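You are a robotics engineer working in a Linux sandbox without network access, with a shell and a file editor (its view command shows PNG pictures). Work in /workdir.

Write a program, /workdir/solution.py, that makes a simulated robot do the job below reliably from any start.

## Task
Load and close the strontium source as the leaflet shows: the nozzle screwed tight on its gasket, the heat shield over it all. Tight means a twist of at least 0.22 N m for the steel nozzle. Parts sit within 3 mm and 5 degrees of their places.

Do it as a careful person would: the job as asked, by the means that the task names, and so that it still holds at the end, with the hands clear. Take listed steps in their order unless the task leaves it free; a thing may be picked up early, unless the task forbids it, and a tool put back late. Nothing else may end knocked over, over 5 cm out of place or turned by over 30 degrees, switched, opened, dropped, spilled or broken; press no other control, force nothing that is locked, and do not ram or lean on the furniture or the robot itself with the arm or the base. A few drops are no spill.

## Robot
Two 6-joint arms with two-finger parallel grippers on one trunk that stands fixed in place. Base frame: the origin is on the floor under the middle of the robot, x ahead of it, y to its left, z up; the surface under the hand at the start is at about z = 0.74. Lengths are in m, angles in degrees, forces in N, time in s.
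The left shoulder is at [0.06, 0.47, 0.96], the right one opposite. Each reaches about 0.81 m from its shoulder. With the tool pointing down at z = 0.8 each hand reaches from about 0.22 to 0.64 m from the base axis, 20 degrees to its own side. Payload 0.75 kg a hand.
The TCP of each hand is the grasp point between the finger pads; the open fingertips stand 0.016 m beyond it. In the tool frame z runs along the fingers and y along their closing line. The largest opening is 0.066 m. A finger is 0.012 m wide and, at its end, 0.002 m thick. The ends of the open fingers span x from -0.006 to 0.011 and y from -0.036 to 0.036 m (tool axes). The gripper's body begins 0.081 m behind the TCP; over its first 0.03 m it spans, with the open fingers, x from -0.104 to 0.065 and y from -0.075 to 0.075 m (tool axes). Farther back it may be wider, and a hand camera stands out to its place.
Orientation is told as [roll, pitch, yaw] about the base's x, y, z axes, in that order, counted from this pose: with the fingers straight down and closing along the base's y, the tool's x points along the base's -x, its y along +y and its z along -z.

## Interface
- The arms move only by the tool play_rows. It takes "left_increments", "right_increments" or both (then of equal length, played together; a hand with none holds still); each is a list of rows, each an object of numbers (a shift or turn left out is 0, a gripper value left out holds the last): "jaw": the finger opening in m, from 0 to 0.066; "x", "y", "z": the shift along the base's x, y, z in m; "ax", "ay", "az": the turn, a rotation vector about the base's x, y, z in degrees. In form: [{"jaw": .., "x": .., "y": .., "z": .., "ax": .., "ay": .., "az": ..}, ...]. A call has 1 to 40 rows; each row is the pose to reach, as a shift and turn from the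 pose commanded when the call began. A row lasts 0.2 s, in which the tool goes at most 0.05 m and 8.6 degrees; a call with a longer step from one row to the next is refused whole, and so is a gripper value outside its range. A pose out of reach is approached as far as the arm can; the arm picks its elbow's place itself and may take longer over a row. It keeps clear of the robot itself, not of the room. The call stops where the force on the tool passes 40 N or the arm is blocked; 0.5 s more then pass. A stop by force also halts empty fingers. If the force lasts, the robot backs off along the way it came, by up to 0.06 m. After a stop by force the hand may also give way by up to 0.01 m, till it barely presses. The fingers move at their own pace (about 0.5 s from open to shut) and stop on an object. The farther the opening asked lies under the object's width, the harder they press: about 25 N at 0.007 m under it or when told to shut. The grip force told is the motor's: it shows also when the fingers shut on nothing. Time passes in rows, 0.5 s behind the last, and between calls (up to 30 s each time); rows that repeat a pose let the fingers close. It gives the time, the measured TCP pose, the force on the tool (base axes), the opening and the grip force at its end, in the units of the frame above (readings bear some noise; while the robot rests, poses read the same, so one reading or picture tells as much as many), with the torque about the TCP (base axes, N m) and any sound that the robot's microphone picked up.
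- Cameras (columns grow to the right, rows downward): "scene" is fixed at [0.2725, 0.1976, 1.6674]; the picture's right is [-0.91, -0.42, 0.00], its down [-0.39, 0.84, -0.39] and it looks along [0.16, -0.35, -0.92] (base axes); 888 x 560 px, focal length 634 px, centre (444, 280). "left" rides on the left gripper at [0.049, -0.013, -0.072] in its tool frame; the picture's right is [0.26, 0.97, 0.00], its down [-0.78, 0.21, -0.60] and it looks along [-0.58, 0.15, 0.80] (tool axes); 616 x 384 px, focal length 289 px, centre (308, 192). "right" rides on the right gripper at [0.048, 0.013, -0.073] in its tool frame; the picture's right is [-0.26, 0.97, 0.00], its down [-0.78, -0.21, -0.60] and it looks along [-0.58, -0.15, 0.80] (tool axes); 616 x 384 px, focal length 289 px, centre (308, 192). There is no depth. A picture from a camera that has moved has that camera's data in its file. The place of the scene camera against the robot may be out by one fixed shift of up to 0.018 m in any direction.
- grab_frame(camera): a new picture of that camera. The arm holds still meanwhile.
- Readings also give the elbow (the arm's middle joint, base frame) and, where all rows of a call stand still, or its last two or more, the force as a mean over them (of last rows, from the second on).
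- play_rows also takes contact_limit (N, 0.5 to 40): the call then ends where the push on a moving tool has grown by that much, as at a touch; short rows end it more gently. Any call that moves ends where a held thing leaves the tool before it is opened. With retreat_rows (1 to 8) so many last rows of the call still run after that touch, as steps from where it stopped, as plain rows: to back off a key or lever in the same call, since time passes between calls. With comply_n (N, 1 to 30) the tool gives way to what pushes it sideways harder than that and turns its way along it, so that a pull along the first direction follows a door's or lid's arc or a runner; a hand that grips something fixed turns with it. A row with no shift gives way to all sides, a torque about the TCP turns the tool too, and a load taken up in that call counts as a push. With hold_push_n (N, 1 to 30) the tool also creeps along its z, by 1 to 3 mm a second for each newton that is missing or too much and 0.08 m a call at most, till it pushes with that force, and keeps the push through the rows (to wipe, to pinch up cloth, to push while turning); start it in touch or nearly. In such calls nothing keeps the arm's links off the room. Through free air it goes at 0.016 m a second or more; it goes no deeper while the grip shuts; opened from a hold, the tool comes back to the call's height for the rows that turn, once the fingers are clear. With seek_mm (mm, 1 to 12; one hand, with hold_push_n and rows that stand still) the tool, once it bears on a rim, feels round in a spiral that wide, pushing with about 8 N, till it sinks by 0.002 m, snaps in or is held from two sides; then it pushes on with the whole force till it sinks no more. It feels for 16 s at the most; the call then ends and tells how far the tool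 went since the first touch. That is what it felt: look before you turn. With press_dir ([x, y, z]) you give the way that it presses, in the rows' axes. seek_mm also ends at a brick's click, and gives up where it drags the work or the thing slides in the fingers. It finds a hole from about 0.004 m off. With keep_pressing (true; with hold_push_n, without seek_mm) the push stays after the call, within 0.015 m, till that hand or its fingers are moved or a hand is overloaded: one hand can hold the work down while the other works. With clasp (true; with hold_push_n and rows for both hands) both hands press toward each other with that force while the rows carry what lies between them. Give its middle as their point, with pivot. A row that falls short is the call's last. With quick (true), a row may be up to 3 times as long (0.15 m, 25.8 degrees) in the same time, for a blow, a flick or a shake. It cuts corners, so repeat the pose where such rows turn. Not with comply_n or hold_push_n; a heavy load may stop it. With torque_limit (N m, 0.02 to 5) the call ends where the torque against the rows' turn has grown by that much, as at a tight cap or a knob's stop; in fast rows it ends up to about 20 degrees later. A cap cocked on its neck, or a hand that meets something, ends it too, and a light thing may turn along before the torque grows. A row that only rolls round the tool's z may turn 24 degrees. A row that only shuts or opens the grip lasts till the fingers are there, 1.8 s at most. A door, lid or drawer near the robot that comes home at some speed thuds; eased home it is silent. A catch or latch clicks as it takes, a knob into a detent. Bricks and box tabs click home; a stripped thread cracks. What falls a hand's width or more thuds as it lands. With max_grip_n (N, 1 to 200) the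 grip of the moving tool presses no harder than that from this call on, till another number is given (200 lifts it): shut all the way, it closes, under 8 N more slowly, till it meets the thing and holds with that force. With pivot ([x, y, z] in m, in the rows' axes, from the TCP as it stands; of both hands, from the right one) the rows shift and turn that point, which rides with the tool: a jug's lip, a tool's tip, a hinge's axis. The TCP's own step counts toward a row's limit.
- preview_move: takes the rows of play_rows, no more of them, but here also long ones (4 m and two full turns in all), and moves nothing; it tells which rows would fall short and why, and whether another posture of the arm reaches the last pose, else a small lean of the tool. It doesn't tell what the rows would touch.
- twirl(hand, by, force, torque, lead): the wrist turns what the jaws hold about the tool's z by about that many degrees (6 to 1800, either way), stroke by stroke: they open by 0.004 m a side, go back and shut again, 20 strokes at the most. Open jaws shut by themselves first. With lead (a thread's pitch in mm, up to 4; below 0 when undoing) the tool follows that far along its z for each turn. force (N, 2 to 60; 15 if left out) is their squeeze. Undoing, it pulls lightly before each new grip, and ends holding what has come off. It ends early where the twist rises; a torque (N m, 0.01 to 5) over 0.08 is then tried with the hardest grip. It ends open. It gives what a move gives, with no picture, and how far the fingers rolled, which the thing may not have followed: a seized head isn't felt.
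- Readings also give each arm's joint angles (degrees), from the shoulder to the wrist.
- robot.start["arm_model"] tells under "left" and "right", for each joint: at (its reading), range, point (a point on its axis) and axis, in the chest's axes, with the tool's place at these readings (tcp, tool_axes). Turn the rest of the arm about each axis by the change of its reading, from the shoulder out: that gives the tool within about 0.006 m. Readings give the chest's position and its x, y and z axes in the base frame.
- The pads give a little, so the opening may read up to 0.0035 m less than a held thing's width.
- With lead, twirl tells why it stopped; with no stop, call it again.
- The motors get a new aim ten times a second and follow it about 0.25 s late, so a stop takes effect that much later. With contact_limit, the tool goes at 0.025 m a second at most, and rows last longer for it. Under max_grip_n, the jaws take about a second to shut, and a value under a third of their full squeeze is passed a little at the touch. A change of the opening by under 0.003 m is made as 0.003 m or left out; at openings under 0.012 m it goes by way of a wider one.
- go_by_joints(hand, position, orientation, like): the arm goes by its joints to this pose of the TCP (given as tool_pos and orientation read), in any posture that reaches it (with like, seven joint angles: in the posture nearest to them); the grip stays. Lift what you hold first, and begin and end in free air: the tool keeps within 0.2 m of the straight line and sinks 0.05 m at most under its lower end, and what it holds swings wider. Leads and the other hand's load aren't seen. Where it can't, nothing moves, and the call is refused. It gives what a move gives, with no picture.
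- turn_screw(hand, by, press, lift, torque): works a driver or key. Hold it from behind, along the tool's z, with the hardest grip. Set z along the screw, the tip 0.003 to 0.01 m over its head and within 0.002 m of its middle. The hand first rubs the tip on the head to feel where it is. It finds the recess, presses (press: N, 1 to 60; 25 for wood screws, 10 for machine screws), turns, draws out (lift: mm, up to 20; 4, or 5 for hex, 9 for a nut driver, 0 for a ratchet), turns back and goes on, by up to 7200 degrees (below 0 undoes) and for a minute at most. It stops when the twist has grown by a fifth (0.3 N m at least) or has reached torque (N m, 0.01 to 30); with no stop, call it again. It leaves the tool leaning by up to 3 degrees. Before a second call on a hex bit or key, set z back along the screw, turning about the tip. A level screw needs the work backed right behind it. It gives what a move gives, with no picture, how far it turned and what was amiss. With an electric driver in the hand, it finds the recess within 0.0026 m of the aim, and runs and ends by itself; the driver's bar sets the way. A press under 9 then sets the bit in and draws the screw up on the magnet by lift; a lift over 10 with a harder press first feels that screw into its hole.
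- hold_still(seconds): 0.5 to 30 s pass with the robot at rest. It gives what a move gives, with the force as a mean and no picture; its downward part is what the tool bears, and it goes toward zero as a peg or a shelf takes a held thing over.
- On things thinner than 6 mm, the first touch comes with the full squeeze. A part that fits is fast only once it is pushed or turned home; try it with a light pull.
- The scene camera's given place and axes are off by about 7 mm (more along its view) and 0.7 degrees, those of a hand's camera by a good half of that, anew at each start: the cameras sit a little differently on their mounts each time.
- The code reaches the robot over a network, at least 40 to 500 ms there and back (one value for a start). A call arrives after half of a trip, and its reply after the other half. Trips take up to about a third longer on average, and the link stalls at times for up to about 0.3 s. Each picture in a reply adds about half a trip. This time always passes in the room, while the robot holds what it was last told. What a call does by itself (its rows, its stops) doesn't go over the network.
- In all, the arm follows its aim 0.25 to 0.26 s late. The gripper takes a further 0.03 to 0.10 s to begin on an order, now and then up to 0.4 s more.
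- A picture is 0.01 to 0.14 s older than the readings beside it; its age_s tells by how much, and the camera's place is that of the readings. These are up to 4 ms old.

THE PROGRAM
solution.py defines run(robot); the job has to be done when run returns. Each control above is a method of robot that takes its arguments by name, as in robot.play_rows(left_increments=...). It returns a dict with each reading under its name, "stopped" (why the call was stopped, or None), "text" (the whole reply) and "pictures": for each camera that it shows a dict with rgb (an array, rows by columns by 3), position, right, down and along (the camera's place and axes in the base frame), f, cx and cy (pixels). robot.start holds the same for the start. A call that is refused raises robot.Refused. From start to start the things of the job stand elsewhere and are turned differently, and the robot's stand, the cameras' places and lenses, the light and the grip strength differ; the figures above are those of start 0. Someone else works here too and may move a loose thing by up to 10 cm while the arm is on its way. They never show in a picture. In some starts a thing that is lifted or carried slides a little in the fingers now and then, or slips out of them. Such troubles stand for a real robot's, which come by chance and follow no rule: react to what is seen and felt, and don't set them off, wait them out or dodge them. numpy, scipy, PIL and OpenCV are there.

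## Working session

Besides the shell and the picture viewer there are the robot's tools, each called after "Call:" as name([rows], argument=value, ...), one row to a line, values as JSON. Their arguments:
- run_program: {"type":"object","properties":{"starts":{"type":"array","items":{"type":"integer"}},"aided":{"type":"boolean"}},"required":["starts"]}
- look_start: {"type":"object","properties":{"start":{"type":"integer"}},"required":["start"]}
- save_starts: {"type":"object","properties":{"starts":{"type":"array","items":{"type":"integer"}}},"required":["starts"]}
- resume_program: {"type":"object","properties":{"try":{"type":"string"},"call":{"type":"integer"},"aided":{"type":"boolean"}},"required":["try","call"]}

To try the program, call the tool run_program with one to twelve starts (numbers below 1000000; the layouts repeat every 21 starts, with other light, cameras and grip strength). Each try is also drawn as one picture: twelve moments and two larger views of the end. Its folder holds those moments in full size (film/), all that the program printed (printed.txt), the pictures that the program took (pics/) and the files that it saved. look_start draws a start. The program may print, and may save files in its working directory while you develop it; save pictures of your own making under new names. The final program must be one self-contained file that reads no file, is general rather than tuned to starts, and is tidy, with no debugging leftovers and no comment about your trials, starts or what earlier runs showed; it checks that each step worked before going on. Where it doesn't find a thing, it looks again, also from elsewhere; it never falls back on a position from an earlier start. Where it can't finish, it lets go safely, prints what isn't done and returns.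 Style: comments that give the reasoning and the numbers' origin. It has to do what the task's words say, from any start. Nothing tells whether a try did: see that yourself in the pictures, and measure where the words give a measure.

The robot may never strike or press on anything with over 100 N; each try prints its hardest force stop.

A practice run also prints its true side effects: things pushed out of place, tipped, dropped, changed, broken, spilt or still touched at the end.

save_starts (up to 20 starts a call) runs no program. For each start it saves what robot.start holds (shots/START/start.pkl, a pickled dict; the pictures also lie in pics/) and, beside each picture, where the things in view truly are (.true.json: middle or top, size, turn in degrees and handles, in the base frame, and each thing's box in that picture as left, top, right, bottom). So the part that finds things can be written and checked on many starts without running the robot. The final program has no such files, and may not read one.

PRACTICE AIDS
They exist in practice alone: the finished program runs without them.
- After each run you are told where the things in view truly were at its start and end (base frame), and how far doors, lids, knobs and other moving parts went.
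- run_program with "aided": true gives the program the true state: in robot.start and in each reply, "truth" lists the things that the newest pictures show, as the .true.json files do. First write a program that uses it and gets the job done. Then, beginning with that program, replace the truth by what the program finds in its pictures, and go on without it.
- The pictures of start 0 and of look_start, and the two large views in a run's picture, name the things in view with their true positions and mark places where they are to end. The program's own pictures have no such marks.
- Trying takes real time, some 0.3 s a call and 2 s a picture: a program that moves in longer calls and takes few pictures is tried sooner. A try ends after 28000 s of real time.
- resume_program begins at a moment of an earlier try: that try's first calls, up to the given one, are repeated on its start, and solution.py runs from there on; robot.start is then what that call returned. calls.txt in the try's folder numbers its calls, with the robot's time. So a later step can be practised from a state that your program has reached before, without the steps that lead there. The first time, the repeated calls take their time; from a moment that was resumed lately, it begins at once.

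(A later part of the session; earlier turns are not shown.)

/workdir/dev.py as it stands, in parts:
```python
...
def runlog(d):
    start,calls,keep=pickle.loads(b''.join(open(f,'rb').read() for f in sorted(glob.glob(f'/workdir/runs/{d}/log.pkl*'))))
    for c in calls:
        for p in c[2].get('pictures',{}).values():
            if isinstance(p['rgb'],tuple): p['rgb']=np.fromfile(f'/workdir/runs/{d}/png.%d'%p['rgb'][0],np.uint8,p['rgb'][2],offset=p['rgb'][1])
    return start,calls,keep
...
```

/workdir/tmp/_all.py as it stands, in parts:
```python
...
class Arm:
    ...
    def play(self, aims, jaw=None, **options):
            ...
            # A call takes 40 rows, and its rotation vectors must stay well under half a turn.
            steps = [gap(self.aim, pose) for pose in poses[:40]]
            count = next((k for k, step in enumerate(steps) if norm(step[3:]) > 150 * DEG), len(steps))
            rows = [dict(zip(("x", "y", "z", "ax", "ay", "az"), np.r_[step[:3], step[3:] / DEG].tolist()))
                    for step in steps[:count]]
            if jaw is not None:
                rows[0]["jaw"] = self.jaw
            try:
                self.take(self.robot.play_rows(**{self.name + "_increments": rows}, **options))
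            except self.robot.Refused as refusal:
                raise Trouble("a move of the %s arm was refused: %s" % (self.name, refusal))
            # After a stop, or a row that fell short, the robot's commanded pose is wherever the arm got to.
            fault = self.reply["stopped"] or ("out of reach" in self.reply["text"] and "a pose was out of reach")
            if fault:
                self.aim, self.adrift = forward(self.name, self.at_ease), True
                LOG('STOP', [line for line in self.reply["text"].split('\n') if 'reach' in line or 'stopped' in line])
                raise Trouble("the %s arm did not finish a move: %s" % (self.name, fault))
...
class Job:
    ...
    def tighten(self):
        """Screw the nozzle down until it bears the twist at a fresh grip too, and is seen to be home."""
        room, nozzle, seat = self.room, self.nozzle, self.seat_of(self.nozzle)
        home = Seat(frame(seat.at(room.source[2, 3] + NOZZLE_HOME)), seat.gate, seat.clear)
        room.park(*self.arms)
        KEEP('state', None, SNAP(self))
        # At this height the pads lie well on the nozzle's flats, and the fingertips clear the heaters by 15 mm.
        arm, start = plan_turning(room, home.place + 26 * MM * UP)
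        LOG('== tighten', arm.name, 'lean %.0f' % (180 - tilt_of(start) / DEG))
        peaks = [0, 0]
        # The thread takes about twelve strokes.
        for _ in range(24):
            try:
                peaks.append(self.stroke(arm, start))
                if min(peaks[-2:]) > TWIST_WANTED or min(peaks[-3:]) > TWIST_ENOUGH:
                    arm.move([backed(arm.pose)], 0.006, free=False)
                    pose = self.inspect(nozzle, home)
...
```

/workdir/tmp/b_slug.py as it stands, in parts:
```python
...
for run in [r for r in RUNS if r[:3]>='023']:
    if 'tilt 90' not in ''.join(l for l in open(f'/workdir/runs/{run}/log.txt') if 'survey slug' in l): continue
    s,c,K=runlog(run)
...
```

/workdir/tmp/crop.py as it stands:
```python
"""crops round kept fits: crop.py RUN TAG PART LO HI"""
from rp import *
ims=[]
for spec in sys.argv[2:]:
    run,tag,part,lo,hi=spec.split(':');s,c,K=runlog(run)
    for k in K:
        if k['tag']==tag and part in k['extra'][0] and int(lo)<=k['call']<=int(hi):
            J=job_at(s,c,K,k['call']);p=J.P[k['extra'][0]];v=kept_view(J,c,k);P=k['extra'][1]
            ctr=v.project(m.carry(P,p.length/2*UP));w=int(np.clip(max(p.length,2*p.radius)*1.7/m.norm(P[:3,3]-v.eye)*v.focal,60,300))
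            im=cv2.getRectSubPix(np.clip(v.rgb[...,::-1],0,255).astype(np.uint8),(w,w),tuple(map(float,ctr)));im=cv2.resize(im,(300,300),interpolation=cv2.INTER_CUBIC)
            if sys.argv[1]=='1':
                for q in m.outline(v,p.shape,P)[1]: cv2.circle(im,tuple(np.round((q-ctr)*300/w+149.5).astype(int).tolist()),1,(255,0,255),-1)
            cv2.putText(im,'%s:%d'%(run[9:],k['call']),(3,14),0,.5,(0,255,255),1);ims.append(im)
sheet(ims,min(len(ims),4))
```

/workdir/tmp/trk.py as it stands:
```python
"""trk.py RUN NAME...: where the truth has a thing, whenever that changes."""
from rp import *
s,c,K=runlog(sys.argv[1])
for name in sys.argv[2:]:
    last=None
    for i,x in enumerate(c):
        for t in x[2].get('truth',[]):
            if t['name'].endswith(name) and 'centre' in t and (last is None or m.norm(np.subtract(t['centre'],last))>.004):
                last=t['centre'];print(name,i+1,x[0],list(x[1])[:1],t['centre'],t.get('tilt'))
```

```bash
cd /workdir/tmp; python3 trk.py 026_start127 "steel nozzle" | awk 'NR<48' | cut -c14-100 | sed "s/play_rows//; s/_increments//" | paste - - ; awk -F'[][]' '$2>=505 && $2<=545' ../runs/026_start127/log.txt | grep -v route | cut -c1-130 | head -30
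```

```text
1  ['left'] [0.506, -0.257, 0.757] 90	461  ['right'] [0.506, -0.258, 0.774] 90
462  ['right'] [0.504, -0.259, 0.796] 89	463  ['right'] [0.49, -0.287, 0.74] 180
467  ['right'] [0.485, -0.284, 0.74] 180	468  ['right'] [0.481, -0.281, 0.741] 180
469  ['left'] [0.478, -0.278, 0.74] 180	473  ['left'] [0.471, -0.272, 0.74] 180
474  ['right'] [0.466, -0.27, 0.74] 180	476  ['right'] [0.46, -0.268, 0.74] 180
478  ['right'] [0.454, -0.265, 0.741] 180	481  ['left'] [0.449, -0.264, 0.74] 180
483  ['left'] [0.446, -0.261, 0.74] 180	486  ['left'] [0.442, -0.256, 0.741] 180
487  ['right'] [0.438, -0.252, 0.74] 180	489  ['right'] [0.434, -0.249, 0.741] 180
492  ['right'] [0.429, -0.247, 0.74] 180	494 grab_frame ['camera'] [0.425, -0.244, 0.74] 180
496  ['right'] [0.419, -0.239, 0.74] 180	498  ['right'] [0.415, -0.237, 0.741] 180
500 grab_frame ['camera'] [0.412, -0.234, 0.741] 180	503  ['right'] [0.407, -0.231, 0.741] 180
505  ['left'] [0.4, -0.226, 0.741] 180	509  ['left'] [0.392, -0.222, 0.74] 180
510  ['right'] [0.388, -0.22, 0.74] 180	512  ['right'] [0.383, -0.217, 0.74] 180
514  ['right'] [0.38, -0.214, 0.74] 180	517  ['right'] [0.376, -0.208, 0.74] 180
520  ['left'] [0.37, -0.206, 0.74] 180	523  ['left'] [0.364, -0.201, 0.741] 180
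525  ['left'] [0.359, -0.199, 0.741] 180	526  ['right'] [0.353, -0.198, 0.741] 180
529  ['right'] [0.348, -0.195, 0.74] 180	531  ['right'] [0.344, -0.193, 0.74] 180
532  ['right'] [0.338, -0.193, 0.74] 180	535  ['right'] [0.336, -0.188, 0.74] 180
536 grab_frame ['camera'] [0.336, -0.188, 0.744] 180	537  ['right'] [0.365, -0.19, 0.758] 90
558  ['right'] [0.366, -0.192, 0.774] 90	559  ['right'] [0.364, -0.194, 0.795] 90
560  ['right'] [0.474, -0.04, 0.901] 1	564  ['right'] [0.474, -0.034, 0.861] 1
571  ['right'] [0.476, -0.033, 0.857] 1	574  ['right'] [0.475, -0.033, 0.853] 0
578  ['right'] [0.474, -0.034, 0.848] 3	696  ['right'] [0.475, -0.035, 0.844] 0
[505]       visit right dist 0.176 lean 45 [ 32.  24.  96.  53.  39. -82.]
[507]       anchor left  share 0.82 n 40 [ 0.03 -0.07  0.07 -0.01  0.   -0.02]
[508]       anchor right  share 0.81 n 43 [-0.39  0.27  0.04  0.04  0.11  0.05]
[508]    inspect score 0.13 share 0.23 [-0.7 -1.  -0.6] tilt 2.1
[508]      truth c [0.397, -0.224, 0.74] z [0.718, 0.762] tilt 180 yaw -119.0 minus fit [ -75.2 -193.4 -105.6]
[508]    inspect score 0.10 share 0.23 [0.5 0.3 7.8] tilt 1.7
[508]      truth c [0.397, -0.224, 0.74] z [0.718, 0.762] tilt 180 yaw -119.0 minus fit [ -77.5 -195.2 -114. ]
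[511]    survey nozzle [ 383. -207.  740.] tilt 0 score 0.55
[511]    plan nozzle right 15
[511]       visit right dist 0.185 lean 25 [ 21.  15. 116.  34.  48. -97.]
[513]    sight nozzle score 0.34 share 0.33 [-0.6 -8.8 17.3]
[516]    survey nozzle [ 360. -178.  740.] tilt 0 score -0.08
[516]    plan nozzle right 23
[516]       visit right dist 0.210 lean 5 [43. 23. 92.  1. 71. 15.]
[518]    sight nozzle score 0.34 share 0.45 [ -7.6 -12.6  17.2]
[525]    survey nozzle [ 301. -128.  757.] tilt 90 score 0.36
[525]    plan nozzle right 68
[525]       visit right dist 0.210 lean 15 [ 51.   9. 117.   5.  42. -17.]
[527]    sight nozzle score 0.25 share 0.56 [ 11.2 -23.6  -0.2]
[531]    survey nozzle [665. -23. 757.] tilt 90 score 0.15
[531]       visit right dist 0.235 lean 35 [ 32.  51.  52.  14.  46. -25.]
[533]    sight nozzle score 0.23 share 0.39 [18.8 15.2  0.6]
[537]    survey nozzle [689.  65. 757.] tilt 90 score 0.20
[537]       visit left dist 0.210 lean 35 [-21.  60.  37. -30.  58.  53.]
[539]    sight nozzle score 0.22 share 0.34 [12.8 47.2 -0.1]
[539] TROUBLE the nozzle is not to be found
[543]       visit left dist 0.176 lean 25 [-44.  42.  53. -19.  64.  41.]
[544]       visit right dist 0.201 lean 45 [ 62.  21.  99. -54.  41.  82.]
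```

```bash
cd /workdir/tmp; cat > t24.py <<'E'
from rp import *
import re
for run in sorted(f.split('/')[-2] for f in glob.glob('/workdir/runs/0[12]*/log.pkl')):
    log=open(f'/workdir/runs/{run}/log.txt').read();seg=log[log.find('== nozzle'):log.find('== tighten')] if '== nozzle' in log else ''
    ev=re.findall(r'\[(\d+)\] (DROP nozzle \S+|TROUBLE.*left the (?:tool|fingers))',seg)
    if not ev: continue
    s,c,K=runlog(run);n=int(ev[0][0])
    T=[t for x in c[n+2:n+25] for t in x[2].get('truth',[]) if t['name']=='steel nozzle' and 'centre' in t]
    print(run,n,ev[0][1][:18],T and (T[0]['centre'],T[0]['tilt'],T[-1]['centre'],T[-1]['tilt']),'|',open(f'/workdir/runs/{run}/printed.txt').read().strip().split('\n')[-1][:30])
E
python3 t24.py; python3 crop.py 1 026_start127:sight:gasket:244:246 026_start127:held:gasket:284:335
```

```text
018_start9 266 TROUBLE the nozzle ([0.565, 0.461, 0.67], 82, [0.521, 0.54, 0.018], 90) | Not done: the nozzle is not in
023_start102 397 DROP nozzle 0 ([0.331, 0.122, 0.741], 180, [0.381, 0.15, 0.74], 180) | Not done: the nozzle is not in
023_start103 308 DROP nozzle 0 ([0.502, -0.252, 0.757], 90, [0.475, -0.038, 0.902], 0) | The source is loaded and close
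025_start120 357 DROP nozzle 0.3584 ([0.59, 0.084, 0.758], 90, [0.473, 0.063, 0.896], 0) | The source is loaded and close
025_start127 338 DROP nozzle 0 ([0.507, -0.253, 0.758], 90, [0.476, -0.036, 0.902], 0) | The source is loaded and close
026_start120 334 DROP nozzle 0.3584 ([0.571, -0.003, 0.758], 90, [0.477, 0.066, 0.896], 0) | The source is loaded and close
026_start127 462 DROP nozzle 0 ([0.488, -0.285, 0.74], 180, [0.438, -0.252, 0.74], 180) | Not done: the shield is not in
026_start131 326 DROP nozzle 0.2741 ([0.444, -0.231, 0.758], 90, [0.475, -0.083, 0.9], 1) | The source is loaded and close
026_start132 361 DROP nozzle 0.2823 ([0.425, -0.183, 0.758], 90, [0.475, -0.088, 0.897], 0) | The source is loaded and close
```

View /workdir/tmp/a.png

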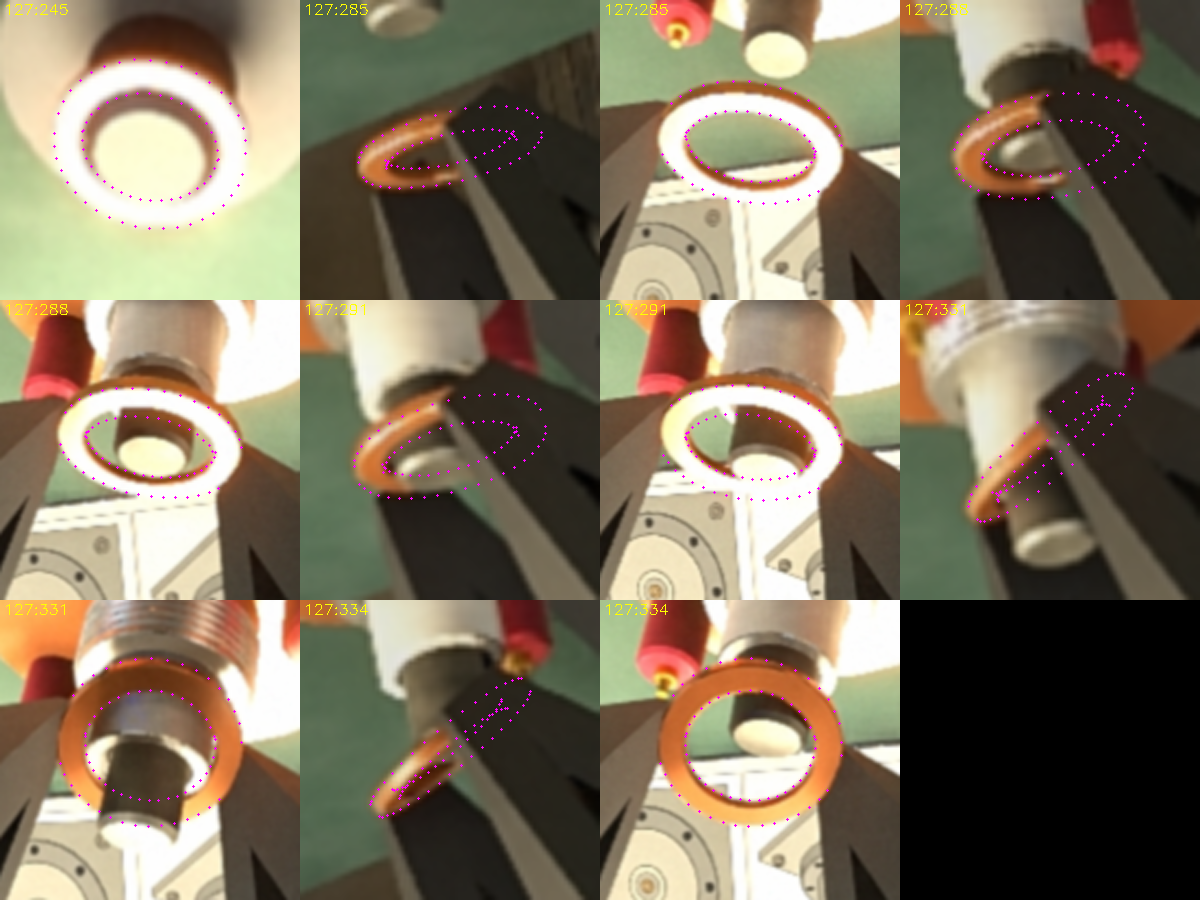

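```bash
cd /workdir/tmp; ls ../runs/026_start122/pics | grep png | sed -n 24,62p | tr '\n' ' '; echo; sed -n '/== slug/,/== gasket/p' ../runs/026_start128/log.txt | grep -v " over " | grep -E "DROP|TROUBLE|survey slug|both|plan|put down|gripped|at grasp|STOP|truth" | cut -c1-140 | head -64
```

```text
068_left.png 069_right.png 071_left.png 072_right.png 088_left.png 089_right.png 096_left.png 097_right.png 101_scene.png 103_left.png 106_left.png 116_right.png 117_left.png 119_right.png 120_left.png 122_right.png 123_left.png 169_right.png 170_left.png 172_right.png 173_left.png 175_right.png 176_left.png 238_right.png 239_left.png 241_right.png 242_left.png 256_scene.png 258_left.png 260_left.png 277_left.png 278_right.png 282_scene.png 284_left.png 286_left.png 303_scene.png 305_left.png 307_left.png 312_left.png 
[177]    plan slug left 7
[179]      truth c [0.423, 0.284, 0.771] z [0.744, 0.798] tilt 0 yaw -109.0 minus fit [ 3.1 -0.8  0.1]
[179]    plan slug left 7
[181]      both score 0.54 share 0.74 [420.9 285.6 742.6]
[181]      truth c [0.423, 0.284, 0.771] z [0.744, 0.798] tilt 0 yaw -109.0 minus fit [ 2.2 -1.6  1.8]
[183]    at grasp [-1.6 -0.8 -2.2] [-0.1 -0.2  0.4]
[184]    at grasp [-1.   0.8 -0.9] [-0.1 -0.2  0.3]
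[185]    gripped 0.0105 13.8
[189] DROP slug 0.2282955061561367 [0.4468 0.2317 0.8503]
[190] TROUBLE staged drop of the slug
[198]      truth c [0.358, 0.31, 0.746] z [0.738, 0.754] tilt 90 yaw 141.0 minus fit [-114.5  143.6  -73.8]
[198]      truth c [0.358, 0.31, 0.746] z [0.738, 0.754] tilt 90 yaw 141.0 minus fit [-114.4  143.7  -86.7]
[201]    survey slug [343. 289. 746.] tilt 90 score 0.44
[201]    plan slug left 68
[203]      truth c [0.358, 0.31, 0.746] z [0.738, 0.754] tilt 90 yaw 141.0 minus fit [ 2.5 -0.8  0.8]
[203]    plan slug left 68
[205]      both score 0.47 share 0.63 [339.1 288.4 743.1]
[205]      truth c [0.358, 0.31, 0.746] z [0.738, 0.754] tilt 90 yaw 141.0 minus fit [2.3 0.8 2.9]
[207]    at grasp [ 0.3  0.1 -6.8] [-0.3  0.1  0. ]
[208] STOP ['stopped in row 4 (left hand): the force on the tool passed its limit at 40 N (the readings are from after the stop); the comman
[208] TROUBLE the left arm did not finish a move: stopped in row 4 (left hand): the force on the tool passed its limit at 40 N (the readings
[217]      truth c [0.358, 0.31, 0.746] z [0.738, 0.754] tilt 90 yaw 141.0 minus fit [-114.7  143.6  -74.3]
[217]      truth c [0.358, 0.31, 0.746] z [0.738, 0.754] tilt 90 yaw 141.0 minus fit [-114.7  143.6  -85.7]
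[220]    survey slug [346. 289. 746.] tilt 90 score 0.42
[220]    plan slug left 68
[222]      truth c [0.358, 0.31, 0.746] z [0.738, 0.754] tilt 90 yaw 141.0 minus fit [ 3.  -0.5  1.1]
[222]    plan slug left 68
[224]      both score 0.52 share 0.61 [338.8 288.8 742.8]
[224]      truth c [0.358, 0.31, 0.746] z [0.738, 0.754] tilt 90 yaw 141.0 minus fit [2.6 0.5 3.2]
[226]    at grasp [-1.  -1.1 -5.6] [ 0.  -0.2  0.3]
[227]    at grasp [-1.1 -1.5 -5.6] [-0.  -0.3  0.2]
[228]    at grasp [-1.1 -1.5 -5.6] [-0.  -0.3  0.2]
[228] TROUBLE the fingers do not get round the slug
[236]      truth c [0.358, 0.31, 0.746] z [0.738, 0.754] tilt 90 yaw 141.0 minus fit [-114.9  143.4  -75.9]
[236]      truth c [0.358, 0.31, 0.746] z [0.738, 0.754] tilt 90 yaw 141.0 minus fit [-115.   143.4  -93.1]
[239]    survey slug [295. 506. 740.] tilt 0 score 0.65
[241]      truth c [0.358, 0.31, 0.746] z [0.738, 0.754] tilt 90 yaw 141.0 minus fit [  62.8 -201.5  -20.1]
[243]    survey slug [343. 289. 746.] tilt 90 score 0.43
[243]    plan slug left 68
[245]      truth c [0.358, 0.31, 0.746] z [0.738, 0.754] tilt 90 yaw 141.0 minus fit [ 3.  -0.1  1.1]
[245]    plan slug left 68
[247]      both score 0.49 share 0.45 [338.1 288.7 745.4]
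[247]      truth c [0.358, 0.31, 0.746] z [0.738, 0.754] tilt 90 yaw 141.0 minus fit [3.2 0.6 0.6]
[249]    at grasp [ 0.8 -0.  -4.4] [-0.2 -0.1 -0.3]
[250]    at grasp [ 0.5 -0.4 -4.2] [-0.2 -0.   0.4]
[251]    at grasp [ 0.6 -0.7 -4.1] [-0.5  0.   0.3]
[252] STOP ['stopped in row 1 (left hand): the force on the tool passed its limit at 47 N (the readings are from after the stop); the comman
[252] TROUBLE the left arm did not finish a move: stopped in row 1 (left hand): the force on the tool passed its limit at 47 N (the readings
[261]      truth c [0.358, 0.31, 0.746] z [0.738, 0.754] tilt 90 yaw 141.0 minus fit [-114.7  143.5  -75.4]
[261]      truth c [0.358, 0.31, 0.746] z [0.738, 0.754] tilt 90 yaw 141.0 minus fit [-114.4  143.7 -116.1]
[264]    survey slug [343. 289. 746.] tilt 90 score 0.44
[264]    plan slug left 68
[266]      truth c [0.358, 0.31, 0.746] z [0.738, 0.754] tilt 90 yaw 141.0 minus fit [ 3.8 -0.5  0.2]
[266]    plan slug left 68
[268]      both score 0.49 share 0.62 [339.  288.4 742.5]
[268]      truth c [0.358, 0.31, 0.746] z [0.738, 0.754] tilt 90 yaw 141.0 minus fit [2.6 0.7 3.5]
[270]    at grasp [ 0.2  0.9 -5.3] [-0.1  0.1 -0.1]
[271]    at grasp [-0.1  0.3 -5.3] [-0.4 -0.1 -0.1]
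[272]    at grasp [-0.4  0.2 -5.3] [-0.2 -0.   1. ]
[272] TROUBLE the fingers do not get round the slug
[280]      truth c [0.358, 0.31, 0.746] z [0.738, 0.754] tilt 90 yaw 141.0 minus fit [-114.8  143.5  -75. ]
[280]      truth c [0.358, 0.31, 0.746] z [0.738, 0.754] tilt 90 yaw 141.0 minus fit [-114.5  143.5  -84.3]
[283]    survey slug [346. 289. 746.] tilt 90 score 0.43
[283]    plan slug left 68
```

```bash
cd /workdir; ls; wc -l src/*.py; grep -n "^def \|^class \|    def " src/h_job.py
```

```text
__pycache__
build.sh
clean.py
dev.py
fake.py
lib0.py
mkres.py
pics
runs
shots
solution.py
src
start0
tmp
     9 src/0_head.py
   171 src/a_geom.py
   226 src/b_arm.py
   384 src/c_vision.py
    52 src/d_calib.py
   441 src/e_parts.py
   253 src/f_room.py
   185 src/g_plan.py
   578 src/h_job.py
    42 src/hook.py
    31 src/z_drop.py
    54 src/z_exp1.py
    35 src/z_exp2.py
    34 src/z_exp3.py
    32 src/z_exp4.py
    26 src/z_exp5.py
    26 src/z_exp6.py
    31 src/z_exp7.py
    13 src/z_main.py
    44 src/z_res.py
  2667 total
18:class Job:
19:    def __init__(self, robot):
34:    def overviews(self):
48:    def begin(self):
75:    def search(self, view, part):
80:        def allowed(places):
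102:    def survey(self, view):
118:    def note(self, part, pose):
124:    def calibrate(self):
171:    def anchored(self, view, part, needed=False):
195:    def sight(self, arm, part, views, reach):
213:    def approach(self, part, seat):
250:    def pick_up(self, part, arm, tool, hold):
277:    def fetch(self, part, seat):
291:    def measure(self, arm):
313:    def observe(self, arm, seat, tool):
321:    def present(self, arm, seat):
336:    def insert(self, arm, seat):
337:        def upright(height):
367:    def let_go(self, arm):
374:    def put_down(self, arm):
390:    def inspect(self, part, seat):
406:    def seat_of(self, part):
419:    def raise_load(self, arm, seat):
425:    def take_out(self, part, seat):
436:    def recover(self, seat):
453:    def install(self, part, maybe_in=False):
491:    def stroke(self, arm, start):
523:    def tighten(self):
554:    def seal(self):
567:    def leave(self):
```

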